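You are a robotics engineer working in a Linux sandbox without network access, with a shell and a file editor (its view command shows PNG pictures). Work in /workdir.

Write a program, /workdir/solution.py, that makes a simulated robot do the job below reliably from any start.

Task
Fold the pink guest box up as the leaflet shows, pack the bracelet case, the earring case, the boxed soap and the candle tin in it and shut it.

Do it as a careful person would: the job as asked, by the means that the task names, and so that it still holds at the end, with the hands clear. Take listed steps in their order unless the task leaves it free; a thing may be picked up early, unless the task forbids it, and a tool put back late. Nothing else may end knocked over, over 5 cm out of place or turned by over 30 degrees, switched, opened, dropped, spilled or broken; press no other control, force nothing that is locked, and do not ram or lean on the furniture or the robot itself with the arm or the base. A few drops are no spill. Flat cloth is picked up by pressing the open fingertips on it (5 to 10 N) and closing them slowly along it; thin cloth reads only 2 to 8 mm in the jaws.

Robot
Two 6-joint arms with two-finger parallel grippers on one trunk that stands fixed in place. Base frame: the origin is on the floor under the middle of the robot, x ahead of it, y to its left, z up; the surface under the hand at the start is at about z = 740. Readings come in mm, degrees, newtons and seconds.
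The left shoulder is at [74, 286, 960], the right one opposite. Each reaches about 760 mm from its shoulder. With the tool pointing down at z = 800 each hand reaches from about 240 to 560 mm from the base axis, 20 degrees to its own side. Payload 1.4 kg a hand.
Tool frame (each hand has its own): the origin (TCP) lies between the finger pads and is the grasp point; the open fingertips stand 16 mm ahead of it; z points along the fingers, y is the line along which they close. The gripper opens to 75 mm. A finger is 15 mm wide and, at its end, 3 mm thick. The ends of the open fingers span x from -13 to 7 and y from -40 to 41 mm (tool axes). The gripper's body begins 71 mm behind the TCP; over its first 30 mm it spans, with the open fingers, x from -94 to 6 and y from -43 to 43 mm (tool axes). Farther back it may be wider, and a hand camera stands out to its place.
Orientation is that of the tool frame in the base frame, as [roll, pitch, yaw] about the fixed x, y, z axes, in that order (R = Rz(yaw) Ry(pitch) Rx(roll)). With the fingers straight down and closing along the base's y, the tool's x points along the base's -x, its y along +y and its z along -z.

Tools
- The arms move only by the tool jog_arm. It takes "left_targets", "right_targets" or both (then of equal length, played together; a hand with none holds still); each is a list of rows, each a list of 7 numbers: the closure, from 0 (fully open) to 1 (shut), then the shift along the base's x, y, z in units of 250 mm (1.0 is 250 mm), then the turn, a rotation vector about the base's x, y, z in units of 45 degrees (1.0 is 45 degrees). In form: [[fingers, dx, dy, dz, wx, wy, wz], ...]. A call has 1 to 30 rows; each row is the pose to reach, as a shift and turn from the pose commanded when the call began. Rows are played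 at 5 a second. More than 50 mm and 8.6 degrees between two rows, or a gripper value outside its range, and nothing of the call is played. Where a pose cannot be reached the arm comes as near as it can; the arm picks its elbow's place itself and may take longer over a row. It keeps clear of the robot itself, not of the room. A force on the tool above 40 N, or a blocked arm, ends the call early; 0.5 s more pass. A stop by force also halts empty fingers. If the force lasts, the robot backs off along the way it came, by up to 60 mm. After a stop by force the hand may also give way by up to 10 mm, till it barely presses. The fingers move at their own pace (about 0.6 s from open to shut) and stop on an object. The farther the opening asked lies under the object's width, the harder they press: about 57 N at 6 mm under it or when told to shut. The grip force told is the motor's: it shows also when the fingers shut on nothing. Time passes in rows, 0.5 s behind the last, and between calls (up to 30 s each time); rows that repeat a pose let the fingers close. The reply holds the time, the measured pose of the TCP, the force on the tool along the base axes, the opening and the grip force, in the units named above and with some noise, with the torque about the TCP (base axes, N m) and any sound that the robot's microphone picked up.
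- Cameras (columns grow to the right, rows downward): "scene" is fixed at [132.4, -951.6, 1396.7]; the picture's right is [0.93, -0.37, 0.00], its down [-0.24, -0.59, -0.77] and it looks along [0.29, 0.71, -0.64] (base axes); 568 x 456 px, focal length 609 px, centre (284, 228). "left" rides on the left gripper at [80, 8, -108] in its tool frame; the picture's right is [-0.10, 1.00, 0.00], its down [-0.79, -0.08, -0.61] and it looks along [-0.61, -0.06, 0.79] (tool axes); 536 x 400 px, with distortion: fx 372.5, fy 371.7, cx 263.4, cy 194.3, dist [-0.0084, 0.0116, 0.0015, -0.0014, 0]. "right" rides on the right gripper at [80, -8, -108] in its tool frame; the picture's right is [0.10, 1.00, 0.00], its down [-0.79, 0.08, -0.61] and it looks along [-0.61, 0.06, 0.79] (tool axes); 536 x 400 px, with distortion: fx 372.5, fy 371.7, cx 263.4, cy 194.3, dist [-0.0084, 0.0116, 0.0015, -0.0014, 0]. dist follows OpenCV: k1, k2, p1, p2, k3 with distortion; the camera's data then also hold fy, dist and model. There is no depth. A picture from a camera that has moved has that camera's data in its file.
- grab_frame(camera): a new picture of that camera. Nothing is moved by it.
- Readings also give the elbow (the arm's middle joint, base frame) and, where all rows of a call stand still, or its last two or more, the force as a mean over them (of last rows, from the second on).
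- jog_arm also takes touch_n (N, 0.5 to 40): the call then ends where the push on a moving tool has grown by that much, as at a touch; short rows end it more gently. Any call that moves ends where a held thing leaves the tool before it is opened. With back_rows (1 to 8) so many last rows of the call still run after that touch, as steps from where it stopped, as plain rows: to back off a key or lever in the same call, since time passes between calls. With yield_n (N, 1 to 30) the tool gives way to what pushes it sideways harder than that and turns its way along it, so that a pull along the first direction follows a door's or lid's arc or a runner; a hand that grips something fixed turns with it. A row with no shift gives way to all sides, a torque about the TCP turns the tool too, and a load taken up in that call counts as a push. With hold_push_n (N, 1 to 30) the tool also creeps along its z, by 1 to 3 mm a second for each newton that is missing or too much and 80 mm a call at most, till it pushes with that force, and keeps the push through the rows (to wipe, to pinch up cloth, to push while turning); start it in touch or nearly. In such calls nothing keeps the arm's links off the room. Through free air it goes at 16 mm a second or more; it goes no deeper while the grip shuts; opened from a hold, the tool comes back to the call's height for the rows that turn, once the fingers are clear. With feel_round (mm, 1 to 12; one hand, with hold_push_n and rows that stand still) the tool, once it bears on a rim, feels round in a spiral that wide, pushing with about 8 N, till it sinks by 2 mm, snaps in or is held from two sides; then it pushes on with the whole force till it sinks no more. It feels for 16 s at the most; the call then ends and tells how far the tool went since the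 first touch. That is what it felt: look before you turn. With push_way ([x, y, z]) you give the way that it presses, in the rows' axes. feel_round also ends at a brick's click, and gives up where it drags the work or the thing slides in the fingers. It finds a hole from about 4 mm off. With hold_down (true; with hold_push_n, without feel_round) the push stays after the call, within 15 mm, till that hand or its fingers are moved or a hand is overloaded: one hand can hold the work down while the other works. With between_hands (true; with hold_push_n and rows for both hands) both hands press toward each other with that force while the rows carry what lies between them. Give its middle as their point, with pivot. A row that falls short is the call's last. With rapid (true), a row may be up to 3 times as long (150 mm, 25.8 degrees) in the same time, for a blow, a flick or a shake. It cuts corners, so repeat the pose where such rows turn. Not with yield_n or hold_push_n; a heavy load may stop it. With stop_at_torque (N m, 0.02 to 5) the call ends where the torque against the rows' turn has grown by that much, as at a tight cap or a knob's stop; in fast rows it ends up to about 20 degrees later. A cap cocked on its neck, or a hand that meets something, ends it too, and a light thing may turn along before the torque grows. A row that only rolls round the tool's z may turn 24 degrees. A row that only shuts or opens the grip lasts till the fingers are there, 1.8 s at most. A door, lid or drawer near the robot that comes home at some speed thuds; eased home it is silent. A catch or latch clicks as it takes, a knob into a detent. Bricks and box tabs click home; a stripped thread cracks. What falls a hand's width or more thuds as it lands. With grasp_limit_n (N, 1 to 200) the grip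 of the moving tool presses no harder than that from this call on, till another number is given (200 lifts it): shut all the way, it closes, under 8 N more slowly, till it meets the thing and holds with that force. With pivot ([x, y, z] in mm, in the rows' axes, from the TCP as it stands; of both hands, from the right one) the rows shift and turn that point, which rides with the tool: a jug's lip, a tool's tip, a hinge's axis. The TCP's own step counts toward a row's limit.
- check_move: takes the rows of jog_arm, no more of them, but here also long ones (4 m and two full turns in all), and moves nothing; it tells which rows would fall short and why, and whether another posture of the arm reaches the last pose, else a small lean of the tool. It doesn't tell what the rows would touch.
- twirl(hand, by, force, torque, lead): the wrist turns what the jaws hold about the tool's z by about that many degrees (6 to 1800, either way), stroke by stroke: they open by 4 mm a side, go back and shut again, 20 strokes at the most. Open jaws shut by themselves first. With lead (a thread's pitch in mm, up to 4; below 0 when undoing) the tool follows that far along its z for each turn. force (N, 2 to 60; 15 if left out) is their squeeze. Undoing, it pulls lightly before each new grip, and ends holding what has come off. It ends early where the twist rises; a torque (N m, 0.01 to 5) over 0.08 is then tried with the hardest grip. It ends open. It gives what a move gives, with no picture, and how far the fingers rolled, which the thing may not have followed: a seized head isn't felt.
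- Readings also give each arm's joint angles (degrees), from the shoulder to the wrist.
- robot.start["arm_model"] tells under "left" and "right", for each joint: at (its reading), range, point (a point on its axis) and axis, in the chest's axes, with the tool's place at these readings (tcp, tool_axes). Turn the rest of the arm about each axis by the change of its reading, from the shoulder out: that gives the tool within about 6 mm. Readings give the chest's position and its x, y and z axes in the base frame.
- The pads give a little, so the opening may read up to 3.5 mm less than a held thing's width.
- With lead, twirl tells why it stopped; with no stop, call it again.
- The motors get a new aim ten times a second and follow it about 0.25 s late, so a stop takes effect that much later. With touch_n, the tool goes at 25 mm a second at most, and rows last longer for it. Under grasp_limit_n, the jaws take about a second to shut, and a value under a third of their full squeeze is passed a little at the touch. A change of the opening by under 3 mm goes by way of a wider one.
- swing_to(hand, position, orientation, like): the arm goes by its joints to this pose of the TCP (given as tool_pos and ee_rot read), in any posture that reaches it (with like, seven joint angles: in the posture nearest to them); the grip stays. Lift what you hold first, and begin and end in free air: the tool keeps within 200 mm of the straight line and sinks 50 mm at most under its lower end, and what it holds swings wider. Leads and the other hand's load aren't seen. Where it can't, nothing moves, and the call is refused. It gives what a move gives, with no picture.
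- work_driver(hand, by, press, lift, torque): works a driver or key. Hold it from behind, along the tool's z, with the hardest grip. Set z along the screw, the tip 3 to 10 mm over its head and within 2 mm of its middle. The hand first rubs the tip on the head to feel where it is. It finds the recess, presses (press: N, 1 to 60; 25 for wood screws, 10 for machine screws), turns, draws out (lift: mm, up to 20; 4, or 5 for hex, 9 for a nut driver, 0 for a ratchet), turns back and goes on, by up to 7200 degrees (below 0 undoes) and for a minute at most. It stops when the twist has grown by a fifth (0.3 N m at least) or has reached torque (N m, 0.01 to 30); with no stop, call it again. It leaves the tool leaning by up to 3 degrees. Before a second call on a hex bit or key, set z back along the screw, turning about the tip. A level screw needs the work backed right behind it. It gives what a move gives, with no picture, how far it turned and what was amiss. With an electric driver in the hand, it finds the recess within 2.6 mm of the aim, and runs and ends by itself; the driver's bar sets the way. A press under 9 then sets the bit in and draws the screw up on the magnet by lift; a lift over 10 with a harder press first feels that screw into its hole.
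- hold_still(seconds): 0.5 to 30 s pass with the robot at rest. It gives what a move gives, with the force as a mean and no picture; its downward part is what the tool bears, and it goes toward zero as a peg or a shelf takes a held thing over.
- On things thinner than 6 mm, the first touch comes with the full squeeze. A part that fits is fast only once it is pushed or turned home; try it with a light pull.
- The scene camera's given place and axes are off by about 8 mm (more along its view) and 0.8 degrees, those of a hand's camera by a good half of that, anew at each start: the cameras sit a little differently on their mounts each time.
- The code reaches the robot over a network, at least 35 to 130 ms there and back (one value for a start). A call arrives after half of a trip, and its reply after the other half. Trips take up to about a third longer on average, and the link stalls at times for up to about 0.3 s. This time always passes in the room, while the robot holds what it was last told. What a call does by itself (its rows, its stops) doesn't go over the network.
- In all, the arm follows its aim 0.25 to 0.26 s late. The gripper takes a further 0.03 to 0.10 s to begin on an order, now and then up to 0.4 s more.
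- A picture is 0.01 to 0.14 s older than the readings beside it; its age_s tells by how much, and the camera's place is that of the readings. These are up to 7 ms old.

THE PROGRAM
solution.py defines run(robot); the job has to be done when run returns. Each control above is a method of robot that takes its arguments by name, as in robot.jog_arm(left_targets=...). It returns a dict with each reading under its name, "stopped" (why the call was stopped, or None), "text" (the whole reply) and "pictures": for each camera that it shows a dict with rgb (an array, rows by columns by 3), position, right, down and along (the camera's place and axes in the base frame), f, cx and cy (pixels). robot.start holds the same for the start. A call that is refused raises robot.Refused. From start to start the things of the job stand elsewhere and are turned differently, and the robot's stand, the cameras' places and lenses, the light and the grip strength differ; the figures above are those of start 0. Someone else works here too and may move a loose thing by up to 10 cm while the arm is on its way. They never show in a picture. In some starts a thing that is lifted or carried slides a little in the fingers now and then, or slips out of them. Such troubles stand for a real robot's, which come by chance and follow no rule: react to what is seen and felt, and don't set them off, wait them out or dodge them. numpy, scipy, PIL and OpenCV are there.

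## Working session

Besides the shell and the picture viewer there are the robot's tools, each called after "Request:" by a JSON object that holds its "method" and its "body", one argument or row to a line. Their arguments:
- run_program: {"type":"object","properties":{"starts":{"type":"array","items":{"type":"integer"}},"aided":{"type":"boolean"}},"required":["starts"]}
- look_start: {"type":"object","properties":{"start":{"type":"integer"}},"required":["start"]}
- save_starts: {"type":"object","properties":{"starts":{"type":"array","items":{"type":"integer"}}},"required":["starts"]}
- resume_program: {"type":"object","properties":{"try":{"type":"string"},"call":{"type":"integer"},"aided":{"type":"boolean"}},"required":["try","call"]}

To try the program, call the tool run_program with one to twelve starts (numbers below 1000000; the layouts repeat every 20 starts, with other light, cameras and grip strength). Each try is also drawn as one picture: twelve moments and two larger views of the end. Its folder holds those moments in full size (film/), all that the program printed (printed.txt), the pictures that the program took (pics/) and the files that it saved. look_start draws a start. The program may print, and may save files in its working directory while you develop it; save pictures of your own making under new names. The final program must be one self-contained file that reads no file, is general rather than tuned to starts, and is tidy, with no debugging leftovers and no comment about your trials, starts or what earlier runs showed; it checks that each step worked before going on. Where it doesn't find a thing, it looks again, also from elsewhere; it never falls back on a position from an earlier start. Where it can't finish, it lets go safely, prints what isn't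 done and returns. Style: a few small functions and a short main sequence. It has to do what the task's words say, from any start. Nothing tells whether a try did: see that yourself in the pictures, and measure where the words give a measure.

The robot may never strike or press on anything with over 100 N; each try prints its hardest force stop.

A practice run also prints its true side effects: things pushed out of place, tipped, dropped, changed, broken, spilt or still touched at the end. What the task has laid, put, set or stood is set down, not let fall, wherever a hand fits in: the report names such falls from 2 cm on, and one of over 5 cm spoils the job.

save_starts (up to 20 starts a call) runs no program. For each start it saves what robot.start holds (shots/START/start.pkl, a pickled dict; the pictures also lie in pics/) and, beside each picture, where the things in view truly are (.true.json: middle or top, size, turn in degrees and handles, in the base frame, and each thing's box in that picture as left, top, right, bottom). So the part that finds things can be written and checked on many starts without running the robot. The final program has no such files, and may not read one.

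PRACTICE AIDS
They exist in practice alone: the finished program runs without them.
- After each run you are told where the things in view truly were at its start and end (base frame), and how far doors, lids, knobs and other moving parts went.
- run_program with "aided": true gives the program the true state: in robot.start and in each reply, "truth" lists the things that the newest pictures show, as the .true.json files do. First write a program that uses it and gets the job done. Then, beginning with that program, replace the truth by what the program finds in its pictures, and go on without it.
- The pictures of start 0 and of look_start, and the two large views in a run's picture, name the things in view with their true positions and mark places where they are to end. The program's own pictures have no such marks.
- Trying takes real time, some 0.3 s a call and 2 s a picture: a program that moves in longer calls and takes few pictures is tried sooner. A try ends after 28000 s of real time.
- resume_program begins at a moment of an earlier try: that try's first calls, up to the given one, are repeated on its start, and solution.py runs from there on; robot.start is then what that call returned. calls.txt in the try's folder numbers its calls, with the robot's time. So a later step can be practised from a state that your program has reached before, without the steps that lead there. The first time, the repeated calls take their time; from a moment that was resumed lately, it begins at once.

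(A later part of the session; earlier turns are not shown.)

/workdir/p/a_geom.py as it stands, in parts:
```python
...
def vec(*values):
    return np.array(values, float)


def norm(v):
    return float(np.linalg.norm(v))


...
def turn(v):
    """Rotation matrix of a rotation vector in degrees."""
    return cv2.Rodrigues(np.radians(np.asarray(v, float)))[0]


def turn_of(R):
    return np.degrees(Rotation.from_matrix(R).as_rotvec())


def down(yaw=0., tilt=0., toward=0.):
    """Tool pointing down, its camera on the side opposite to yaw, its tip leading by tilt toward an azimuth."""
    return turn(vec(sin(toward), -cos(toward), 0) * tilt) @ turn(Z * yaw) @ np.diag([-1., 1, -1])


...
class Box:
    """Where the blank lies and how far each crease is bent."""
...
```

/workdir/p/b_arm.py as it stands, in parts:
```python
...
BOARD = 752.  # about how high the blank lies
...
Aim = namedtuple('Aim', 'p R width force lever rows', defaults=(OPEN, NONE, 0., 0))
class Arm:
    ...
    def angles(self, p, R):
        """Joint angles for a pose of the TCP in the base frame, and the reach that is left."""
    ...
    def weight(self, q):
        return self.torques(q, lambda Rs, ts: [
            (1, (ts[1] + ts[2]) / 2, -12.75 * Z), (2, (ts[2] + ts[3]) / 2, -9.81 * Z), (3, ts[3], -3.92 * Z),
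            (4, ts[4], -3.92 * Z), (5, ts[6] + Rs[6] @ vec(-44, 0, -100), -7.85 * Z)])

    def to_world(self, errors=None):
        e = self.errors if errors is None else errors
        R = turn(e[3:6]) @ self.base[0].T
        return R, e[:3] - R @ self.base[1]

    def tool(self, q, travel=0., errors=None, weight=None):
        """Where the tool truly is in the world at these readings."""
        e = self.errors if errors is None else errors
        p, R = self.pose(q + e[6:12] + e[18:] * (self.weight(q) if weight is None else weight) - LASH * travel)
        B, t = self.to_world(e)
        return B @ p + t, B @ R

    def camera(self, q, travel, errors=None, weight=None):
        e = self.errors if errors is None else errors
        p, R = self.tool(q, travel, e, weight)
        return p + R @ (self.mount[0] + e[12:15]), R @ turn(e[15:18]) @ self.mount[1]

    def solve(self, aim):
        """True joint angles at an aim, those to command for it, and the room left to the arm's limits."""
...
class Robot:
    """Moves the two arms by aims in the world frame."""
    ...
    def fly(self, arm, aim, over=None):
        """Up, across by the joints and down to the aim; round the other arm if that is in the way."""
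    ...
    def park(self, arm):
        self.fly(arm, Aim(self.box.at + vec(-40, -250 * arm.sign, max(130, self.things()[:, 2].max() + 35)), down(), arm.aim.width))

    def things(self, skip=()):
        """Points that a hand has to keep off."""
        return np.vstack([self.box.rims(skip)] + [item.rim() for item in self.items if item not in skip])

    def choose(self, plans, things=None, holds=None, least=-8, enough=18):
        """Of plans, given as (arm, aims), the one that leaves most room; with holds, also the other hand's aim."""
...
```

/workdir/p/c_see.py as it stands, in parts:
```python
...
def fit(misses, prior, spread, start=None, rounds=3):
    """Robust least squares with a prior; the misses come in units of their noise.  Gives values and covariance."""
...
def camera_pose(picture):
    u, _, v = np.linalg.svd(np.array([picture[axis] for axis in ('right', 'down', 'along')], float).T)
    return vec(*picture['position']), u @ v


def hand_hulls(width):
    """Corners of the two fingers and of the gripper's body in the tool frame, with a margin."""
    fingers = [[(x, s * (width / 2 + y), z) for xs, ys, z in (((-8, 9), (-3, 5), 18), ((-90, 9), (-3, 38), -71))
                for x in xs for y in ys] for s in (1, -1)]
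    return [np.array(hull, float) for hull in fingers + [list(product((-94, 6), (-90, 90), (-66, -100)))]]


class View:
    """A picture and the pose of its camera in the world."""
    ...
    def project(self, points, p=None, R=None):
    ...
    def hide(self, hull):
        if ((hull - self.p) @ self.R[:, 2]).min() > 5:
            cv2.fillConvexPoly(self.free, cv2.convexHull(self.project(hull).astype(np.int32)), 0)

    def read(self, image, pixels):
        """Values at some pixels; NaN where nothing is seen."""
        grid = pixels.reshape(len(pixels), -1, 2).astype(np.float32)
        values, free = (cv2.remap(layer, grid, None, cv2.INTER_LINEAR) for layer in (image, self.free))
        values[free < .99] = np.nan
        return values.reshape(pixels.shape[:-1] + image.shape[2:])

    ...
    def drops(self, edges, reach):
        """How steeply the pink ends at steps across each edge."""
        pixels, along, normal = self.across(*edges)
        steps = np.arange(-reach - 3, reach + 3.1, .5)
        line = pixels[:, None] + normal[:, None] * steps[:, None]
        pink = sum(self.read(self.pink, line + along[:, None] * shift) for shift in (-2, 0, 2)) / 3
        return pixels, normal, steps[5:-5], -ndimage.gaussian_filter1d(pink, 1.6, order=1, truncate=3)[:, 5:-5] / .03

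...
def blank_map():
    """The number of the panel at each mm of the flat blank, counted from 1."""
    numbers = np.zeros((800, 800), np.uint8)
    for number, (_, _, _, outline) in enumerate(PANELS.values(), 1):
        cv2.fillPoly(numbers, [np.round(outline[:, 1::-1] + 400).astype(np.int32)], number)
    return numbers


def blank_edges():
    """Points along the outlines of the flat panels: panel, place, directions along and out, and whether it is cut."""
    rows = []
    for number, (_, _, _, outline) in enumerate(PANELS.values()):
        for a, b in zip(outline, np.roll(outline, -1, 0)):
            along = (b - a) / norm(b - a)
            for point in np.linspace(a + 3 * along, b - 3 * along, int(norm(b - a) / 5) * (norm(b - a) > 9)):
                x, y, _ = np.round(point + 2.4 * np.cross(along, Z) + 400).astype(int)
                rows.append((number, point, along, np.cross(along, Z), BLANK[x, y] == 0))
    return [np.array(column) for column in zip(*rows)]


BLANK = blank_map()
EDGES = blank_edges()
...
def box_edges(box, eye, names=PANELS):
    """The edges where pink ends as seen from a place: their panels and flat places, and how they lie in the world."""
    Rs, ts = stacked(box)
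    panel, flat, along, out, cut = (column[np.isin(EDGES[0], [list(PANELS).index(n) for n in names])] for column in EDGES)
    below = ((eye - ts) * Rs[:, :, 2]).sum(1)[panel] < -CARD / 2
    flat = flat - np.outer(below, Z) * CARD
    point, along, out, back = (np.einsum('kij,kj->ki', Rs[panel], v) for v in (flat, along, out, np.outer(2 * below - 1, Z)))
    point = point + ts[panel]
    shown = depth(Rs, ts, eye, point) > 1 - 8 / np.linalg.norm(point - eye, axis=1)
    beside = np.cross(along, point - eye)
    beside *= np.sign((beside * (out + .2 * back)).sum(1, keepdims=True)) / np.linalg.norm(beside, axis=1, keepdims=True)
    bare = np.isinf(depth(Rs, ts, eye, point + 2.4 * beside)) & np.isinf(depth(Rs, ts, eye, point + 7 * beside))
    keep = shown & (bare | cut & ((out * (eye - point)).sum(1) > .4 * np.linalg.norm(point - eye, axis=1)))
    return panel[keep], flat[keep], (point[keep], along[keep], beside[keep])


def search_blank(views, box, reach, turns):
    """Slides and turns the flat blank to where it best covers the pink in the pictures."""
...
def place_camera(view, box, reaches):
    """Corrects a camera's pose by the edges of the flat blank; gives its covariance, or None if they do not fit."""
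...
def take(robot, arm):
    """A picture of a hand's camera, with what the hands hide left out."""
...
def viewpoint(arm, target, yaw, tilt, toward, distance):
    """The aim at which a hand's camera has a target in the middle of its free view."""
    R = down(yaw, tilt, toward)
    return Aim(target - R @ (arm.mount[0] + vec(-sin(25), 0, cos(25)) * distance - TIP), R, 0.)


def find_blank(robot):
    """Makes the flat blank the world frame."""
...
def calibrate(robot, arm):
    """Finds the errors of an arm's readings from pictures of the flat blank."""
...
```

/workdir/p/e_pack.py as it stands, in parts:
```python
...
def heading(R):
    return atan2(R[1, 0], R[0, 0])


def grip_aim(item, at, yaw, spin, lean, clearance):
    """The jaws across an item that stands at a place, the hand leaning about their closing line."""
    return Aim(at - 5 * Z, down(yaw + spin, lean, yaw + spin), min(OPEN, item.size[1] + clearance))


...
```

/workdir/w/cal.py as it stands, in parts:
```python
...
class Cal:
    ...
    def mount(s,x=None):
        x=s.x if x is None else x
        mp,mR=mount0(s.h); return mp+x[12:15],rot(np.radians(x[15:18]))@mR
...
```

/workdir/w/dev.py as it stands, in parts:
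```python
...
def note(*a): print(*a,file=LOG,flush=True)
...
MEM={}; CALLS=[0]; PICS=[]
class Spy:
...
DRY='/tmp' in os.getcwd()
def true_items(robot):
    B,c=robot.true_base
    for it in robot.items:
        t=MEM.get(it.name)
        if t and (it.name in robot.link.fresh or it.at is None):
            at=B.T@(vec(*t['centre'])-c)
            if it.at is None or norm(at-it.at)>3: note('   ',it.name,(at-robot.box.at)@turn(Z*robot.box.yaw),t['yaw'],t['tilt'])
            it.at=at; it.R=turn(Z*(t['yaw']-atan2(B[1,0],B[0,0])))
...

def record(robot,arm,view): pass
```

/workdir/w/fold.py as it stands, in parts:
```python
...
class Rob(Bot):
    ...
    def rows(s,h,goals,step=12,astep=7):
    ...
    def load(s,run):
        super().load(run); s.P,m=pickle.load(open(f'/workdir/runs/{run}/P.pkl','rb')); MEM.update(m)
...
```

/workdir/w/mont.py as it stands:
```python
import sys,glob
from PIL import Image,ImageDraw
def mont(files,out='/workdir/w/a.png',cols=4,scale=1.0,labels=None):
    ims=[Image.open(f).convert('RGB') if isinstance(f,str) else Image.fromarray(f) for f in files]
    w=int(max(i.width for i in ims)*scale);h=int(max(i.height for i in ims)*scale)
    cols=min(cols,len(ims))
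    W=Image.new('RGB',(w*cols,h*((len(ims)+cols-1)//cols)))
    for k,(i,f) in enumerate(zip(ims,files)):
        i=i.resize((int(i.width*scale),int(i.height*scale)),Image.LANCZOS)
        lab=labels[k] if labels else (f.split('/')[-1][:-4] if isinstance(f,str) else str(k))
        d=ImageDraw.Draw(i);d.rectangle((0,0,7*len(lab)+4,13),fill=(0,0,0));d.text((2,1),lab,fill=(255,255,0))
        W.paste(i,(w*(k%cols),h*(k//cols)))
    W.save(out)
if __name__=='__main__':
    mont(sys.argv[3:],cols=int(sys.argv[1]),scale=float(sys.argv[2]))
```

View /workdir/w/a.png

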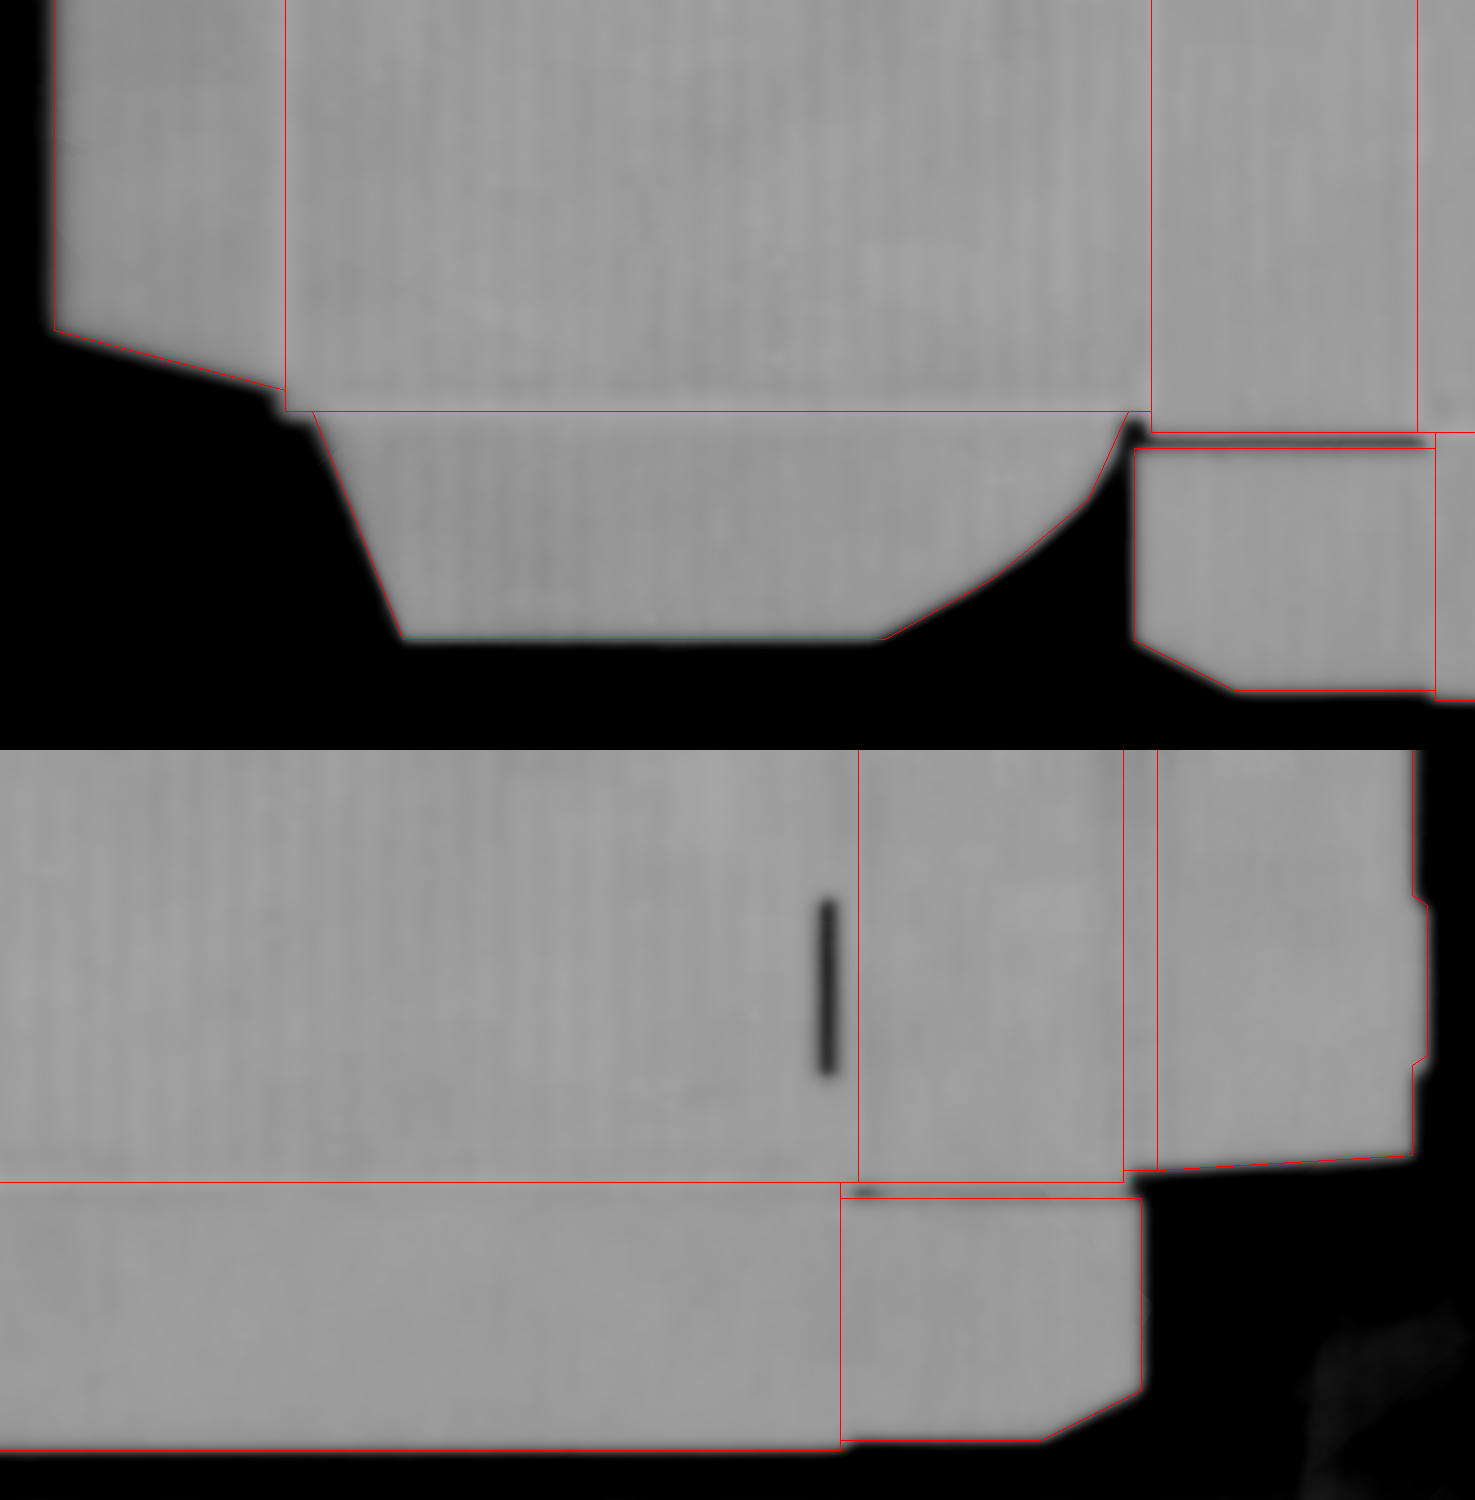

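```bash
cd /workdir; python3 - <<'E'
s=open('/workdir/p/c_see.py').read()
s=s.replace("""    for number, (_, _, _, outline) in enumerate(PANELS.values()):
        for a, b in zip(outline, np.roll(outline, -1, 0)):
            along = (b - a) / norm(b - a)
            for point in np.linspace(a + 3 * along, b - 3 * along, int(norm(b - a) / 5) * (norm(b - a) > 9)):
                x, y, _ = np.round(point + 2.4 * np.cross(along, Z) + 400).astype(int)
                rows.append((number, point, along, np.cross(along, Z), BLANK[x, y] == 0))
""","""    for number, outline in [*enumerate(panel[3] for panel in PANELS.values()), *((0, slot) for slot in SLOTS)]:
        for a, b in zip(outline, np.roll(outline, -1, 0)):
            along = (b - a) / norm(b - a)
            for point in np.linspace(a + 3 * along, b - 3 * along, int(norm(b - a) / 5) * (norm(b - a) > 9)):
                x, y, _ = np.round(point + 2.4 * np.cross(along, Z) + 400).astype(int)
                rows.append((number, point, along, np.cross(along, Z), BLANK[x, y] == 0, len(outline) == 2))
""").replace("and whether it is cut.","is it cut, is it a slot's.")
s=s.replace("panel, flat, along, out, cut = (column","panel, flat, along, out, cut, slot = (column")
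s=s.replace("keep = shown & (bare | cut &","keep = shown & (bare | slot | cut &")
s=s.replace("""    point, along, out, back =""","""    flat = flat - np.outer(slot, 1.7 * np.ones(3)) * out
    point, along, out, back =""")
s=s.replace("BLANK = blank_map()","SLOTS = [np.array([(30 * s, 85.7, 0), (65 * s, 85.7, 0)]) for s in (1, -1)]\nBLANK = blank_map()")
s=s.replace("line = pixels[:, None] + normal[:, None] * steps[:, None]","line = pixels[:, None] + normal[:, None] * (steps[:, None] + .55)")
open('/workdir/p/c_see.py','w').write(s)
E
cat > w/t21.py <<'E'
import sys,pickle,glob,json,time; sys.path.insert(0,'/workdir/w')
from dev import *
import dev,cal
C=pickle.load(open('w/C.pkl','rb'))
dev.note=lambda *a:None
for run in ['003_start17','003_start6']:
  L=pickle.load(open(f'runs/{run}/log.pkl','rb'))
  for h in ('left','right'):
    c=C[run,h]; arm=Arm(h); arm.base=c.B,c.c; box=Box(); D=[]; S=[]
    for k,e in enumerate([e for e in L if e['cam']==h]):
        pic=e['pic']; p,R=camera_pose(pic); R=R@arm.mount[1].T; q=arm.angles(p-R@arm.mount[0],R)[0]
        v=View(pic,*arm.camera(q,0,c.x)); p,R=arm.tool(q,0,c.x)
        for hull in hand_hulls(e['state'][h+'_width']): v.hide(hull@R.T+p)
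        cov=place_camera(v,box,(12,8,5,3,3)); o=c.obs[k]
        if cov is not None:
            D.append(np.r_[v.p-o[3],10*turn_of(v.R@o[4].T)])
            S.append((q,o[1],arm.weight(q),v.p,v.R,np.linalg.cholesky(np.linalg.inv(cov + np.diag([.35 ** 2] * 3 + [.09 ** 2] * 3))).T))
    print(run,h,len(S),np.median(D,0),np.std(D,0))
    for name,sights in (('all',S),('even',S[::2]),('odd',S[1::2])):
        def misses(errors):
            poses = [arm.camera(q, travel, errors, weight) for q, travel, weight, *_ in sights]
            return np.concatenate([scale @ np.r_[p - at, turn_of(R @ axes.T)] for (p, R), (*_, at, axes, scale) in zip(poses, sights)])
        t=time.time(); x,cov=fit(misses,USUAL_ERRORS,ERROR_SPREAD,None,6); t=time.time()-t
        tips=[Aim(vec(a,b,0),down(f),75) for a,b,f in product((-80,60),(-60,60),(-90,0,90))]
        arm.errors=c.x; qs=[arm.solve(a)[1] for a in tips if arm.solve(a)[2]>0]
        tip=lambda x:np.array([(lambda p,R:p+R@TIP)(*arm.tool(q,0,x)) for q in qs])
        d=tip(x)-tip(c.x); J=np.array([(tip(x+e*.001)-tip(x))*1000 for e in np.eye(24)]); sd=np.sqrt(np.einsum('aij,ab,bij->ij',J,cov,J))
        print('  ',name,round(np.sqrt((misses(x)**2).mean()),2),'tip diff',d.mean(0),d.std(0),'sd',sd.mean(0),'mount',x[12:15],round(t,1))
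E
python3 w/t21.py
```

```text
003_start17 left 22 [-0.81  0.13 -0.48 -0.11 -1.64 -0.27] [1.54 1.4  1.12 1.78 2.73 1.08]
   all 0.73 tip diff [0.01 0.13 0.24] [0.03 0.02 0.12] sd [0.41 0.46 0.8 ] mount [-3.88 -0.92 -6.51] 1.9
   even 0.81 tip diff [-0.33  0.2  -0.28] [0.08 0.33 0.08] sd [0.55 0.61 1.21] mount [-3.47 -0.78 -6.66] 1.0
   odd 0.54 tip diff [0.05 0.13 0.52] [0.23 0.37 0.29] sd [0.55 0.59 1.05] mount [-4.14 -1.14 -6.31] 0.9
003_start17 right 20 [0.04 0.01 0.   0.04 0.17 0.16] [1.25 0.89 0.73 0.94 2.02 1.05]
   all 0.71 tip diff [0.31 0.44 0.67] [0.22 0.26 0.08] sd [0.52 0.5  0.78] mount [-2.78 -4.95 -0.49] 1.9
   even 0.65 tip diff [0.58 0.16 0.44] [0.31 0.12 0.15] sd [0.84 0.77 1.16] mount [-3.08 -4.28 -1.04] 1.0
   odd 0.58 tip diff [ 0.23  0.63 -0.19] [0.33 0.5  0.35] sd [0.67 0.65 1.26] mount [-2.08 -4.72 -1.1 ] 1.0
003_start6 left 21 [ 0.08 -0.21 -0.12  0.13 -0.22  0.32] [1.43 1.61 0.95 2.56 2.76 1.04]
   all 0.72 tip diff [-0.1  -0.01  0.9 ] [0.12 0.2  0.12] sd [0.48 0.4  0.71] mount [-7.27  3.32 -0.02] 1.7
   even 0.74 tip diff [0.21 0.06 0.97] [0.28 0.23 0.22] sd [0.61 0.5  0.94] mount [-6.98  3.33  0.16] 1.0
   odd 0.61 tip diff [-0.54 -0.04  0.74] [0.13 0.14 0.09] sd [0.68 0.54 1.01] mount [-7.57  3.43 -0.14] 0.8
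003_start6 right 21 [ 0.49  0.21  0.19  0.26  0.38 -0.05] [1.24 1.64 4.27 1.77 5.89 1.43]
   all 0.74 tip diff [0.17 0.35 0.34] [0.09 0.1  0.11] sd [0.48 0.41 0.83] mount [1.49 3.58 5.63] 1.8
   even 0.72 tip diff [ 0.25  1.07 -0.07] [0.22 0.38 0.16] sd [0.69 0.68 1.16] mount [1.62 3.43 5.09] 1.0
   odd 0.61 tip diff [-0.06 -0.43 -0.6 ] [0.28 0.39 0.12] sd [0.83 0.71 1.25] mount [1.27 4.29 4.53] 1.0
```

```bash
cd /workdir; df -h . | tail -1; python3 - <<'E'
s=open('/workdir/w/dev.py').read()
s=s.replace("def record(robot,arm,view): pass\n",'''TAG=['']
def record(robot,arm,view):
    if DRY: return
    e=dict(call=CALLS[0],arm=arm.name,tag=TAG[0],p=view.p,R=view.R,q=view.q,travel=arm.travel,free=np.packbits(view.free>0),pic={k:v for k,v in view.picture.items() if k!='rgb'},png=cv2.imencode('.png',view.picture['rgb'])[1],
      truth={k:MEM[k] for k in MEM},fresh=set(robot.link.fresh),true_base=getattr(robot,'true_base',None),box=(robot.box.at.copy(),robot.box.yaw,dict(robot.box.bend)),items=[(i.at,i.R) for i in robot.items])
    pickle.dump(e,open('views.pkl','ab'))
def load(run):
    out=[]; f=open(glob.glob(f'/workdir/runs/{run}*/views.pkl')[0],'rb')
    while True:
        try: out.append(pickle.load(f))
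        except EOFError: return out
def view_of(e):
    v=View({**e['pic'],'rgb':cv2.imdecode(e['png'],1)},e['p'],e['R']); v.free=np.unpackbits(e['free'])[:v.free.size].reshape(v.free.shape).astype(np.float32); return v
def set_true_base(r):
    c=vec(*MEM['pink guest box']['centre']); c[2]=752; a=[]
    for n,y in [('lid',-144.7),('lid flap',-318),('front wall',91.6),('inner wall',151.3),('wall top',144.6)]:
        if 'pink guest box '+n in MEM: a.append((y,MEM['pink guest box '+n]['pivot'][0]-c[0]))
    a=np.array(a); yaw=np.degrees(-(a[:,0]@a[:,1])/(a[:,0]@a[:,0])); r.true_base=turn(Z*yaw),c; note('TRUE base',c,round(yaw,1))
def begin(link):
    r=Robot(Spy(link)); TAG[0]='find'; find_blank(r)
    if MEM: set_true_base(r)
    TAG[0]='cal'
    for arm in (r.left,r.right): r.park(arm)
    for arm in (r.left,r.right): calibrate(r,arm); r.park(arm)
    note('calibrated',r.reading['t']); return r
''')
open('/workdir/w/dev.py','w').write(s)
s=open('/workdir/p/b_arm.py').read()
s=s.replace("""        self.fly(arm, Aim(self.box.at + vec(-40, -250 * arm.sign, max(130, self.things()[:, 2].max() + 35)), down(), arm.aim.width))
""","""        B, t = arm.to_world()
        place = B @ vec(np.clip((self.box.at - t) @ B[:, 0] - 60, 290, 380), 0, 0) + t
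        height = max(130, self.things()[:, 2].max() + 35)
        self.fly(arm, Aim(vec(place[0], self.box.at[1] - 250 * arm.sign, height), down(), arm.aim.width))
""")
open('/workdir/p/b_arm.py','w').write(s)
E
cat > solution.py <<'E'
import sys; sys.path.insert(0,'/workdir/w')
from dev import *
def look(r,arm,target,yaws,dist,tag):
    plans=[(arm,[viewpoint(arm,target,y,t,y if k else -90*arm.sign,d)]) for d in dist for t,k in ((0,0),(15,1),(30,1),(-15,1),(15,0)) for y in yaws]
    try: _,(a,),_=r.choose(plans)
    except Failed: note('no view',tag); return
    r.fly(arm,a,0); TAG[0]=tag; take(r,arm)
def run(link):
    r=begin(link); L,R=r.left,r.right
    for tg,yaw in (((-80,300),0),((90,300),0),((0,330),50),((0,330),-50)):
        look(r,L,vec(*tg,0),(yaw,yaw-20,yaw+20),(350,320,290),'survey')
    for tg,yaw in (((40,-440),0),((40,-440),-45)):
        look(r,R,vec(*tg,0),(yaw,yaw-20,yaw+20),(350,320,290),'survey')
    true_items(r)
    for it in r.items:
        if it.at is None: continue
        arm=R if it.round else L
        plans=[(arm,[grip_aim(it,it.at,heading(it.R),spin,lean,40)]) for lean in (0,15,-15,30,-30) for spin in (0,180)]
        try: _,(a,),_=r.choose(plans)
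        except Failed: note('no grip',it.name); continue
        for h in (110,55):
            r.fly(arm,a._replace(p=a.p+Z*h),0 if h<100 else 110); TAG[0]=f'{it.name} {h}'; take(r,arm)
    note('end',r.reading['t'])
E
cat > w/t23.py <<'E'
import sys,pickle,glob,json,time; sys.path.insert(0,'/workdir/w')
from dev import *
import lay
for n in range(20):
    s=pickle.load(open(f'shots/{n}/start.pkl','rb')); views=[]
    for k,pic in s['pictures'].items():
        p,R=camera_pose(pic); v=View(pic,p-BOARD*Z,R); v.free[v.rgb.max(2)<105]=0; views.append(v)
    box=Box(); box.at=vec(400,0,0); t=time.time()
    sc,at,yaw=search_blank(views,box,400,np.arange(-40,41,2.)); b=lay.truth(n)['pink guest box']
    print(n,round(sc,2),at[:2]-b['centre'][:2],yaw-(b['yaw']%360-180),round(time.time()-t,1))
E
python3 w/t23.py
```

```text
/dev/vda        252G  1.8G   80G   3% /
0 2.33 [-5. -3.] 3.0 0.5
1 2.02 [4. 0.] 0.0 0.4
2 1.17 [  2. -10.] -3.0 0.4
3 1.42 [10. -6.] 0.0 0.4
4 1.38 [ 6. 11.] -2.0 0.5
5 2.25 [ 5. 10.] -1.0 0.4
6 2.3 [ 0. -4.] 1.0 0.4
7 2.11 [-1.  2.] -3.0 0.4
8 1.55 [ 6. 23.] 1.0 0.4
9 1.91 [ 0. -4.] 0.0 0.4
10 2.56 [  1. -13.] 0.0 0.5
11 1.4 [14.  2.] -1.0 0.5
12 2.39 [-13.   5.] 1.0 0.5
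13 1.65 [ 2. 26.] 0.0 0.5
14 2.58 [1. 5.] -1.0 0.6
15 2.37 [-9.  7.] 1.0 0.6
16 1.41 [-4.  3.] -1.0 0.4
17 1.36 [0. 0.] 0.0 0.5
18 1.83 [-16. -15.] 2.0 0.4
19 2.34 [-18. -10.] -2.0 0.5
```

Request:
{"method": "run_program", "body": {
  "starts": [0,2,11],
  "aided": true
}}

```text
start 0: the program ran to its end; ended at 89 s after 85 calls; force stops 0; side effects: none; picture: runs/044_start0/film.png
truly, at the start (base frame, mm): pink guest box middle [433.0, -181.0, 750.0], turned 179.0 degrees; bracelet case middle [338.0, 202.0, 760.0], turned -40.0 degrees; pink guest box inside top [433.0, -183.0, 752.0], turned 179.0 degrees; earring case middle [384.0, 73.0, 762.0], turned 19.0 degrees; boxed soap middle [470.0, 200.0, 760.0], turned 52.0 degrees; candle tin middle [433.0, -608.0, 762.0], turned 136.0 degrees; pink guest box right back ear middle [318.0, -297.0, 750.0], turned to 0.0 degrees (shut 90.0, open 0.0); pink guest box right side middle [320.0, -179.0, 750.0], turned to 0.0 degrees (shut 90.0, open 0.0); pink guest box back wall middle [431.0, -299.0, 750.0], turned to -0.0 degrees (shut 90.0, open 0.0); packing board middle [433.0, -203.0, 744.0], turned -91.0 degrees; pink guest box right front ear middle [322.0, -62.0, 750.0], turned to -0.0 degrees (shut 90.0, open 0.0); pink guest box right lid wing middle [326.0, -414.0, 750.0], turned to 0.0 degrees (shut 90.0, open 0.0); pink guest box lid middle [429.0, -412.0, 750.0], turned to 0.0 degrees (shut 90.0, open 0.0); pink guest box front wall middle [435.0, -63.0, 750.0], turned to -0.0 degrees (shut 90.0, open 0.0); pink guest box inner wall middle [436.0, -3.0, 750.0], turned to 0.0 degrees (shut 90.0, open 0.0); pink guest box wall top middle [435.0, -33.0, 750.0], turned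 to -0.0 degrees (shut 90.0, open 0.0)
truly, at the end (base frame, mm): pink guest box middle [433.0, -181.0, 750.0], turned 179.0 degrees; pink guest box inside top [433.0, -183.0, 752.0], turned 179.0 degrees; earring case middle [384.0, 73.0, 762.0], turned 19.0 degrees; boxed soap middle [470.0, 200.0, 760.0], turned 52.0 degrees; candle tin middle [433.0, -608.0, 762.0], turned 136.0 degrees; pink guest box lid flap middle [427.0, -521.0, 750.0], turned to 0.0 degrees (shut 90.0, open 0.0); pink guest box lid middle [429.0, -412.0, 750.0], turned to 0.0 degrees (shut 90.0, open 0.0); pink guest box inner wall middle [436.0, -3.0, 750.0], turned to 0.0 degrees (shut 90.0, open 0.0); pink guest box left lid wing middle [532.0, -417.0, 750.0], turned to 0.0 degrees (shut 90.0, open 0.0); pink guest box right lid wing middle [326.0, -414.0, 750.0], turned to 0.0 degrees (shut 90.0, open 0.0); pink guest box wall top middle [435.0, -33.0, 750.0], turned to -0.0 degrees (shut 90.0, open 0.0); pink polishing cloth middle [691.0, -684.0, 779.0]; pink guest box front wall middle [435.0, -63.0, 750.0], turned to -0.0 degrees (shut 90.0, open 0.0); pink guest box left front ear middle [548.0, -65.0, 750.0], turned to -0.0 degrees (shut 90.0, open 0.0); pink guest box right front ear middle [322.0, -62.0, 750.0], turned to -0.0 degrees (shut 90.0, open 0.0); pink guest box back wall middle [431.0, -299.0, 750.0], turned to -0.0 degrees (shut 90.0, open 0.0)
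truly, parts that move: pink guest box right back ear turns from 90 (shut) to 0 (open) degrees: 0 at the start, 0 to 0 on the way, 0 at the end; pink guest box right side turns from 90 (shut) to 0 (open) degrees: 0 at the start, 0 to 0 on the way, 0 at the end; pink guest box back wall turns from 90 (shut) to 0 (open) degrees: -0 at the start, -0 to -0 on the way, -0 at the end; pink guest box right front ear turns from 90 (shut) to 0 (open) degrees: -0 at the start, -0 to -0 on the way, -0 at the end; pink guest box right lid wing turns from 90 (shut) to 0 (open) degrees: 0 at the start, 0 to 0 on the way, 0 at the end; pink guest box lid turns from 90 (shut) to 0 (open) degrees: 0 at the start, 0 to 0 on the way, 0 at the end; pink guest box front wall turns from 90 (shut) to 0 (open) degrees: -0 at the start, -0 to -0 on the way, -0 at the end; pink guest box inner wall turns from 90 (shut) to 0 (open) degrees: 0 at the start, 0 to 0 on the way, 0 at the end

start 2: the program ran to its end; ended at 97 s after 81 calls; force stops 0; side effects: none; picture: runs/044_start2/film.png
truly, at the start (base frame, mm): pink guest box middle [458.0, 10.0, 750.0], turned 173.0 degrees; bracelet case middle [506.0, 327.0, 760.0], turned 54.0 degrees; pink guest box inside top [457.0, 8.0, 752.0], turned 173.0 degrees; earring case middle [403.0, 407.0, 759.0], turned -119.0 degrees; boxed soap middle [724.0, 216.0, 751.0], turned 88.0 degrees; candle tin middle [425.0, -510.0, 758.0], turned -76.0 degrees; pink guest box lid flap middle [414.0, -327.0, 750.0], turned to 0.0 degrees (shut 90.0, open 0.0); pink guest box right lid wing middle [325.0, -210.0, 750.0], turned to 0.0 degrees (shut 90.0, open 0.0); pink guest box lid middle [428.0, -220.0, 750.0], turned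 to 0.0 degrees (shut 90.0, open 0.0); pink guest box left lid wing middle [529.0, -236.0, 750.0], turned to 0.0 degrees (shut 90.0, open 0.0); ultrasonic cleaner plug middle [-17.0, -710.0, 854.0], turned -90.0 degrees; pink guest box back wall middle [442.0, -107.0, 750.0], turned to -0.0 degrees (shut 90.0, open 0.0)
truly, at the end (base frame, mm): pink guest box middle [458.0, 10.0, 750.0], turned 173.0 degrees; bracelet case middle [506.0, 327.0, 760.0], turned 54.0 degrees; pink guest box inside top [457.0, 8.0, 752.0], turned 173.0 degrees; earring case middle [403.0, 407.0, 759.0], turned -119.0 degrees; boxed soap middle [724.0, 216.0, 751.0], turned 88.0 degrees; candle tin middle [425.0, -510.0, 758.0], turned -76.0 degrees; pink guest box lid flap middle [414.0, -327.0, 750.0], turned to 0.0 degrees (shut 90.0, open 0.0); pink guest box inner wall middle [481.0, 186.0, 750.0], turned to 0.0 degrees (shut 90.0, open 0.0); pink polishing cloth middle [691.0, -534.0, 779.0]; pink guest box front wall middle [473.0, 127.0, 750.0], turned to -0.0 degrees (shut 90.0, open 0.0); pink guest box lid middle [428.0, -220.0, 750.0], turned to 0.0 degrees (shut 90.0, open 0.0); pink guest box left lid wing middle [529.0, -236.0, 750.0], turned to 0.0 degrees (shut 90.0, open 0.0); yellow dusting cloth middle [703.0, -633.0, 785.0]; open watch case middle [561.0, -408.0, 544.0], turned -90.0 degrees; pink guest box left front ear middle [585.0, 112.0, 750.0], turned to -0.0 degrees (shut 90.0, open 0.0); cloth basket middle [773.0, -550.0, 780.0], turned -90.0 degrees
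truly, parts that move: pink guest box lid flap turns from 90 (shut) to 0 (open) degrees: 0 at the start, 0 to 0 on the way, 0 at the end; pink guest box right lid wing turns from 90 (shut) to 0 (open) degrees: 0 at the start, 0 to 0 on the way, 0 at the end; pink guest box lid turns from 90 (shut) to 0 (open) degrees: 0 at the start, 0 to 0 on the way, 0 at the end; pink guest box left lid wing turns from 90 (shut) to 0 (open) degrees: 0 at the start, 0 to 0 on the way, 0 at the end; pink guest box back wall turns from 90 (shut) to 0 (open) degrees: -0 at the start, -0 to -0 on the way, -0 at the end; pink guest box left back ear turns from 90 (shut) to 0 (open) degrees: 0 at the start, 0 to 0 on the way, 0 at the end; pink guest box left side turns from 90 (shut) to 0 (open) degrees: -0 at the start, -0 to -0 on the way, -0 at the end; pink guest box right front ear turns from 90 (shut) to 0 (open) degrees: -0 at the start, -0 to -0 on the way, -0 at the end

start 11: the program crashed; ended at 51 s after 43 calls; force stops 0; side effects: none; picture: runs/044_start11/film.png
truly, at the start (base frame, mm): pink guest box middle [290.0, -166.0, 750.0], turned -179.0 degrees; bracelet case middle [212.0, 256.0, 759.0], turned 176.0 degrees; pink guest box inside top [290.0, -167.0, 752.0], turned -179.0 degrees; earring case middle [313.0, 124.0, 762.0], turned 136.0 degrees; boxed soap middle [327.0, 256.0, 760.0], turned 94.0 degrees; candle tin middle [317.0, -610.0, 762.0], turned 144.0 degrees; pink guest box inner wall middle [287.0, 12.0, 750.0], turned to 0.0 degrees (shut 90.0, open 0.0); packing board middle [291.0, -187.0, 744.0], turned -89.0 degrees; pink guest box back wall middle [293.0, -284.0, 750.0], turned to -0.0 degrees (shut 90.0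, open 0.0); pink guest box left side middle [404.0, -163.0, 750.0], turned to -0.0 degrees (shut 90.0, open 0.0); pink guest box wall top middle [287.0, -18.0, 750.0], turned to 0.0 degrees (shut 90.0, open 0.0); pink guest box left back ear middle [406.0, -281.0, 750.0], turned to 0.0 degrees (shut 90.0, open 0.0); pink guest box front wall middle [288.0, -47.0, 750.0], turned to -0.0 degrees (shut 90.0, open 0.0); pink guest box right side middle [177.0, -168.0, 750.0], turned to -0.0 degrees (shut 90.0, open 0.0); pink guest box left front ear middle [401.0, -46.0, 750.0], turned to -0.0 degrees (shut 90.0, open 0.0); pink guest box lid middle [295.0, -397.0, 750.0], turned to 0.0 degrees (shut 90.0, open 0.0)
truly, at the end (base frame, mm): pink guest box middle [290.0, -166.0, 750.0], turned -179.0 degrees; pink guest box inside top [290.0, -167.0, 752.0], turned -179.0 degrees; earring case middle [313.0, 124.0, 762.0], turned 136.0 degrees; boxed soap middle [327.0, 256.0, 760.0], turned 94.0 degrees; candle tin middle [317.0, -610.0, 762.0], turned 144.0 degrees; pink guest box inner wall middle [287.0, 12.0, 750.0], turned to 0.0 degrees (shut 90.0, open 0.0); pink guest box wall top middle [287.0, -18.0, 750.0], turned to 0.0 degrees (shut 90.0, open 0.0); pink guest box front wall middle [288.0, -47.0, 750.0], turned to -0.0 degrees (shut 90.0, open 0.0); pink guest box left front ear middle [401.0, -46.0, 750.0], turned to -0.0 degrees (shut 90.0, open 0.0); pink guest box right side middle [177.0, -168.0, 750.0], turned to -0.0 degrees (shut 90.0, open 0.0); pink guest box right lid wing middle [192.0, -402.0, 750.0], turned to 0.0 degrees (shut 90.0, open 0.0); pink guest box back wall middle [293.0, -284.0, 750.0], turned to -0.0 degrees (shut 90.0, open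 0.0); pink guest box right front ear middle [175.0, -50.0, 750.0], turned to -0.0 degrees (shut 90.0, open 0.0); packing board middle [291.0, -187.0, 744.0], turned -89.0 degrees; pink guest box lid middle [295.0, -397.0, 750.0], turned to 0.0 degrees (shut 90.0, open 0.0); pink guest box left side middle [404.0, -163.0, 750.0], turned to -0.0 degrees (shut 90.0, open 0.0)
truly, parts that move: pink guest box inner wall turns from 90 (shut) to 0 (open) degrees: 0 at the start, 0 to 0 on the way, 0 at the end; pink guest box back wall turns from 90 (shut) to 0 (open) degrees: -0 at the start, -0 to -0 on the way, -0 at the end; pink guest box left side turns from 90 (shut) to 0 (open) degrees: -0 at the start, -0 to -0 on the way, -0 at the end; pink guest box wall top turns from 90 (shut) to 0 (open) degrees: 0 at the start, 0 to 0 on the way, 0 at the end; pink guest box left back ear turns from 90 (shut) to 0 (open) degrees: 0 at the start, 0 to 0 on the way, 0 at the end; pink guest box front wall turns from 90 (shut) to 0 (open) degrees: -0 at the start, -0 to -0 on the way, -0 at the end; pink guest box right side turns from 90 (shut) to 0 (open) degrees: -0 at the start, -0 to -0 on the way, -0 at the end; pink guest box left front ear turns from 90 (shut) to 0 (open) degrees: -0 at the start, -0 to -0 on the way, -0 at the end
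Traceback (most recent call last):
  File "solution.py", line 9, in run
    r=begin(link); L,R=r.left,r.right
  File "/workdir/w/dev.py", line 86, in begin
    for arm in (r.left,r.right): calibrate(r,arm); r.park(arm)
                                 ~~~~~~~~~^^^^^^^
  File "/workdir/p/c_see.py", line 240, in calibrate
    robot.fly(arm, aim, 0)
    ~~~~~~~~~^^^^^^^^^^^^^
  File "/workdir/p/b_arm.py", line 268, in fly
    self.play(arm, rows)
    ~~~~~~~~~^^^^^^^^^^^
  File "/workdir/p/b_arm.py", line 213, in play
    raise Failed(f'the {arm.name} arm was held up')
dev.Failed: the right arm was held up
```

```bash
cd /workdir; for r in $(ls -d runs/* | sort -V | tail -3); do echo $r; stat -c '%w %y' $r/log.txt; grep -v room $r/log.txt | head -60; done
```

```text
runs/044_start0
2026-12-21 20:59:34.832845792 +0000 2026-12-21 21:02:10.480851156 +0000
blank 2.1480246497844826 [ 428. -192.    0.] 0.0
TRUE base [ 433. -181.  752.] -1.0
   camera [-34.6   3.1  -4.5  -0.2  -5.5  -1.1] 117 106 0.43
   camera [-1.4 -3.  -0.2  0.4 -0.2  0.2] 125 111 0.5
   camera [-2.5 -4.2  1.4  0.1  0.4  2.1] 76 71 0.41
   camera [ 2.3 -0.3  2.6  0.   0.3  0. ] 152 120 0.36
   camera [-1.6  1.4  1.5 -0.  -0.1 -0. ] 157 129 0.47
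   camera [ 1.1  0.5 -0.4 -0.   0.4 -0.1] 137 109 0.39
   camera [ 0.8  0.2 -2.  -0.1 -0.3 -0.4] 180 146 0.56
   camera [-0.3 -0.8  0.2 -0.2 -0.3 -0.1] 158 129 0.35
   camera [-1.3  0.3  2.8  0.4  0.   0.1] 242 200 0.64
   camera [ 0.5 -0.8  1.5 -0.3  0.2 -0. ] 165 151 0.26
   camera [ 0.3  0.   0.8 -0.   0.2  0.2] 213 168 0.38
   camera [ 0.2  1.8  0.5 -0.2  0.1 -0.1] 167 142 0.35
left 12 [-16.45 -17.71  -0.3    0.09  -0.3    0.66   0.09  -0.44  -0.24  -2.26   1.86  -2.75  -3.27   0.9    2.71   0.16   0.04   0.04   0.     0.04   0.03   0.33
   0.61   0.  ] [0.6 0.7 0.5 1.1 0.5 1.2 1.6 0.7 1.  0.8 0.8 1. ]
   camera [-17.8   7.9   5.6  -1.   -3.3   0.9] 98 87 0.41
   camera [0.  0.5 2.6 0.5 0.4 0. ] 120 99 0.29
   camera [-4.9 -0.4  5.6  0.5 -0.3  0.3] 78 70 0.29
   camera [ 0.8  3.5  0.1 -0.1  0.2 -0.2] 144 126 0.37
   camera [-0.1 -1.  -1.8  0.4 -0.3 -0.1] 211 141 0.3
   camera [ 1.4 -0.5  0.9  0.2  0.2 -0. ] 136 113 0.48
   camera [-0.5  0.1  1.2 -0.1  0.2 -0.3] 116 103 0.59
   camera [-0.1  1.6 -1.2  0.3 -0.1  0.1] 205 163 0.36
   camera [-7.1  6.6  0.3 -0.8 -0.9 -0. ] 89 81 0.51
   camera [ 0.7 -0.8  0.3 -0.1 -0.  -0.2] 143 113 0.58
   camera [-2.5 -1.9  0.6  0.3 -0.8 -0.1] 121 114 0.34
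   camera [ 0.4  0.4  0.3 -0.2 -0.1  0.2] 166 145 0.35
right 12 [-12.1   -9.44   8.11  -0.01  -1.12   0.99  -0.     0.86   0.16  -2.63   0.7    2.26   1.85   1.92  -2.03  -0.12  -0.11   0.01   0.     0.02  -0.03   0.56
   0.73   0.  ] [0.7 0.5 0.4 0.5 0.8 1.1 0.8 0.8 2.5 1.  1.4 0.8]
calibrated 65.3
    bracelet case [-101.4  381.4    8. ] -40.0 0
    earring case [-53.2 253.2  10. ] 19.0 0
    boxed soap [ 30.7 381.6   8. ] 52.0 0
    candle tin [   7.1 -426.9   10. ] 136.0 0
end 88.5
runs/044_start2
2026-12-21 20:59:34.832845792 +0000 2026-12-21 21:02:15.844851341 +0000
blank 1.9032065654823502 [452.  -4.   0.] -6.0
TRUE base [458.  10. 752.] -7.3
   camera [-7.1 11.8  6.7 -2.7 -1.5  0.5] 77 73 0.38
   camera [-4.3  1.9  0.2 -0.  -0.7 -0.5] 92 88 0.64
   camera [-1.9 -0.5 -4.2  0.3 -0.8 -0.5] 145 115 0.56
   camera [ 0.8  0.3  1.   0.1  0.1 -0.1] 151 107 0.49
   camera [ 2.6 -0.8  0.1  0.2  0.2  0.2] 181 149 0.3
   camera [ 2.1  1.  -0.4  0.1  0.   0.4] 106 90 0.71
   camera [-3.8 -2.  -2.1 -0.1 -0.2 -0.3] 135 113 0.54
   camera [-1.2 -0.3  0.6  0.1  0.1  0.2] 130 119 0.29
   camera [-1.3 -2.2  0.5 -0.  -0.1  0.2] 219 173 0.65
   camera [-0.3 -2.4  1.3  0.3  0.   0. ] 113 94 0.36
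   camera [ 4.2  0.5  0.8 -0.2  0.2 -0.3] 107 86 0.31
   camera [-1.  -0.4  0.5 -0.1  0.3  0.3] 226 191 0.36
left 12 [-1.41 -7.81  2.67  0.25 -0.91  1.89 -0.   -0.71  0.51 -1.4  -2.14 -2.17 -4.23 -5.35  0.57 -0.1  -0.37  0.14  0.    0.06  0.06  0.31  0.69  0.  ] [1.  0.9 1.  0.6 0.5 1.9 1.6 0.9 0.4 0.6 1.2 1.4]
   camera [-35.  -24.9   6.    1.8  -3.4   3.9] 124 107 0.62
   camera [-1.7 -2.9 -3.7  0.5 -0.1 -0.3] 83 73 0.45
   camera [-1.   2.2 -0.6 -0.2  0.1  0.3] 84 78 0.36
   camera [ 0.7 -1.3  1.3  0.4  0.3 -0.1] 110 91 0.29
   camera [-17.5 -13.4   4.1   2.2  -2.2   1.8] 68 54 0.35
   camera [-0.2  7.4  4.1 -0.5  0.3 -0.6] 121 106 0.52
   camera [-0.3 -1.3  0.3 -0.2  0.4  0.1] 132 104 0.45
   camera [-1.7  2.2 -1.2 -0.3 -0.4 -0.5] 145 100 0.47
   camera [-1.1  1.1 -0.3 -0.2 -0.3  0. ] 162 106 0.44
   camera [-0.5  2.7 -0.2 -0.3 -0.  -0.3] 136 114 0.43
   camera [-1.  -0.5 -2.   0.2 -0.2  0.2] 143 116 0.54
   camera [-0.4  2.   1.3 -0.3  0.1  0.1] 125 108 0.49
right 12 [-10.33 -18.39   2.82  -0.15  -0.32   0.98  -0.01   0.26   0.09  -2.56  -1.39  -0.38   0.67   5.2   -0.11  -0.4   -0.23  -0.1    0.     0.03  -0.02   0.37
   0.69   0.  ] [0.6 0.8 1.2 0.4 0.6 0.9 1.3 0.6 0.5 1.  0.8 1. ]
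calibrated 73.3
    bracelet case [  7.2 320.5   8. ] 54.0 0
    earring case [-105.2  386.8    7. ] -119.0 12
    boxed soap [237.6 238.2  -1. ] 88.0 0
    candle tin [  33.6 -520.     6. ] -76.0 11
no grip boxed soap
end 97.1
runs/044_start11
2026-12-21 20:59:34.728845789 +0000 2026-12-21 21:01:03.910174617 +0000
blank 1.4266914659731003 [ 304. -152.    0.] -2.0
TRUE base [ 290. -166.  752.] 1.1
   camera [ 23.8 -12.6  -4.6   2.8   3.3   1.7] 85 76 0.55
   camera [ 8.3 -1.2 -0.7  0.4  1.3  0.1] 131 111 0.77
   camera [-62.2  47.  -96.5   1.2 -15.8  -7.3] 196 69 1.67
   camera [-8.2  4.1 -2.  -0.3 -1.   0. ] 119 105 0.37
   camera [-5.8  2.  -3.2 -0.  -0.8 -0.5] 127 116 0.48
   camera [-15.9   3.1  -3.   -1.1   0.7   2.4] 214 56 4.74
   camera [ 1.5  2.1  1.7  0.1  0.5 -0.5] 153 117 0.34
   camera [-47.4 -24.9  14.2   3.1  -3.5   2. ] 221 93 1.23
   camera [ 0.9  0.5  0.3  0.2 -0.  -0.3] 169 112 0.38
   camera [-1.7 -1.1 -0.9  0.1 -0.4 -0. ] 233 171 0.52
   camera [-3.4 -5.7 -8.2  0.5 -1.   0.1] 179 89 0.35
   camera [-1.6 -0.5  0.5  0.1  0.1  0.1] 189 170 0.45
left 8 [38.8  12.91 -0.03 -0.36 -0.98 -3.37 -0.09 -0.05 -0.1   5.37 -0.91 -1.07 -1.45 -1.14  1.34  0.29  0.15  0.04  0.    0.03  0.08  0.37  0.68  0.  ] [0.3 1.2 1.3 1.1 0.7 0.8 1.  0.5]
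   camera [21.8 -1.   5.5  0.6  2.2 -4.5] 154 132 0.57
   camera [ 4.6  4.6 -0.1 -0.7  0.6 -0.3] 111 106 0.39
   camera [-20.1 -26.7   4.7   3.2  -1.4   3.5] 147 93 0.68
   camera [ 2.1  2.4 -3.4 -0.8  0.5 -0.2] 117 108 0.32
   camera [-10.7 -11.4 -10.3   0.5  -0.9   1.4] 217 95 0.85
   ! 43 ["right hand out of reach, approached as far as the arm can: row 2 (row 2: the arm would meet the robot's body; short by 6.0 mm and 3.0 degrees)"]
```

```bash
cd /workdir; cat > w/t24.py <<'E'
import sys,pickle,glob,json,time; sys.path.insert(0,'/workdir/w')
from dev import *
from mont import mont
V=load(sys.argv[1]); ims=[]; labs=[]
for k in map(int,sys.argv[2:]):
    e=V[k]; v=view_of(e); box=Box()
    im=(v.picture['rgb']*(.5+.5*v.free[...,None])).astype(np.uint8)
    for u in v.project(box_edges(box,v.p)[2][0]): cv2.circle(im,tuple(int(round(x)) for x in u),1,(0,0,255),-1)
    place_camera(v,box,(30,30,20,12,8,5,3,3))
    for u in v.project(box_edges(box,v.p)[2][0]): cv2.circle(im,tuple(int(round(x)) for x in u),1,(0,255,0),-1)
    ims.append(im); ims.append(cv2.cvtColor(np.clip(v.pink*400+60,0,255).astype(np.uint8),cv2.COLOR_GRAY2RGB))
mont(ims,cols=4,scale=.8)
E
python3 w/t24.py 044_start11 4 7 9 12 16 18; tail -3 runs/044_start11/calls.txt | cut -c1-600
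```

```text
   camera [-17.6  -1.5 -12.7   0.7  -2.3  -0.1] 176 94 0.95
   camera [-15.9   3.1  -3.   -1.1   0.7   2.4] 214 56 4.74
   camera [-47.4 -24.9  14.2   3.1  -3.5   2. ] 221 93 1.23
   camera [-3.4 -5.7 -8.2  0.5 -1.   0.1] 179 89 0.35
   camera [-24.1 -30.7   4.7   3.2  -1.4   3.5] 147 93 0.68
   camera [-10.7 -11.4 -10.3   0.5  -0.9   1.4] 217 95 0.85
41 49.2 s jog_arm
42 49.3 s grab_frame
43 50.5 s jog_arm
```

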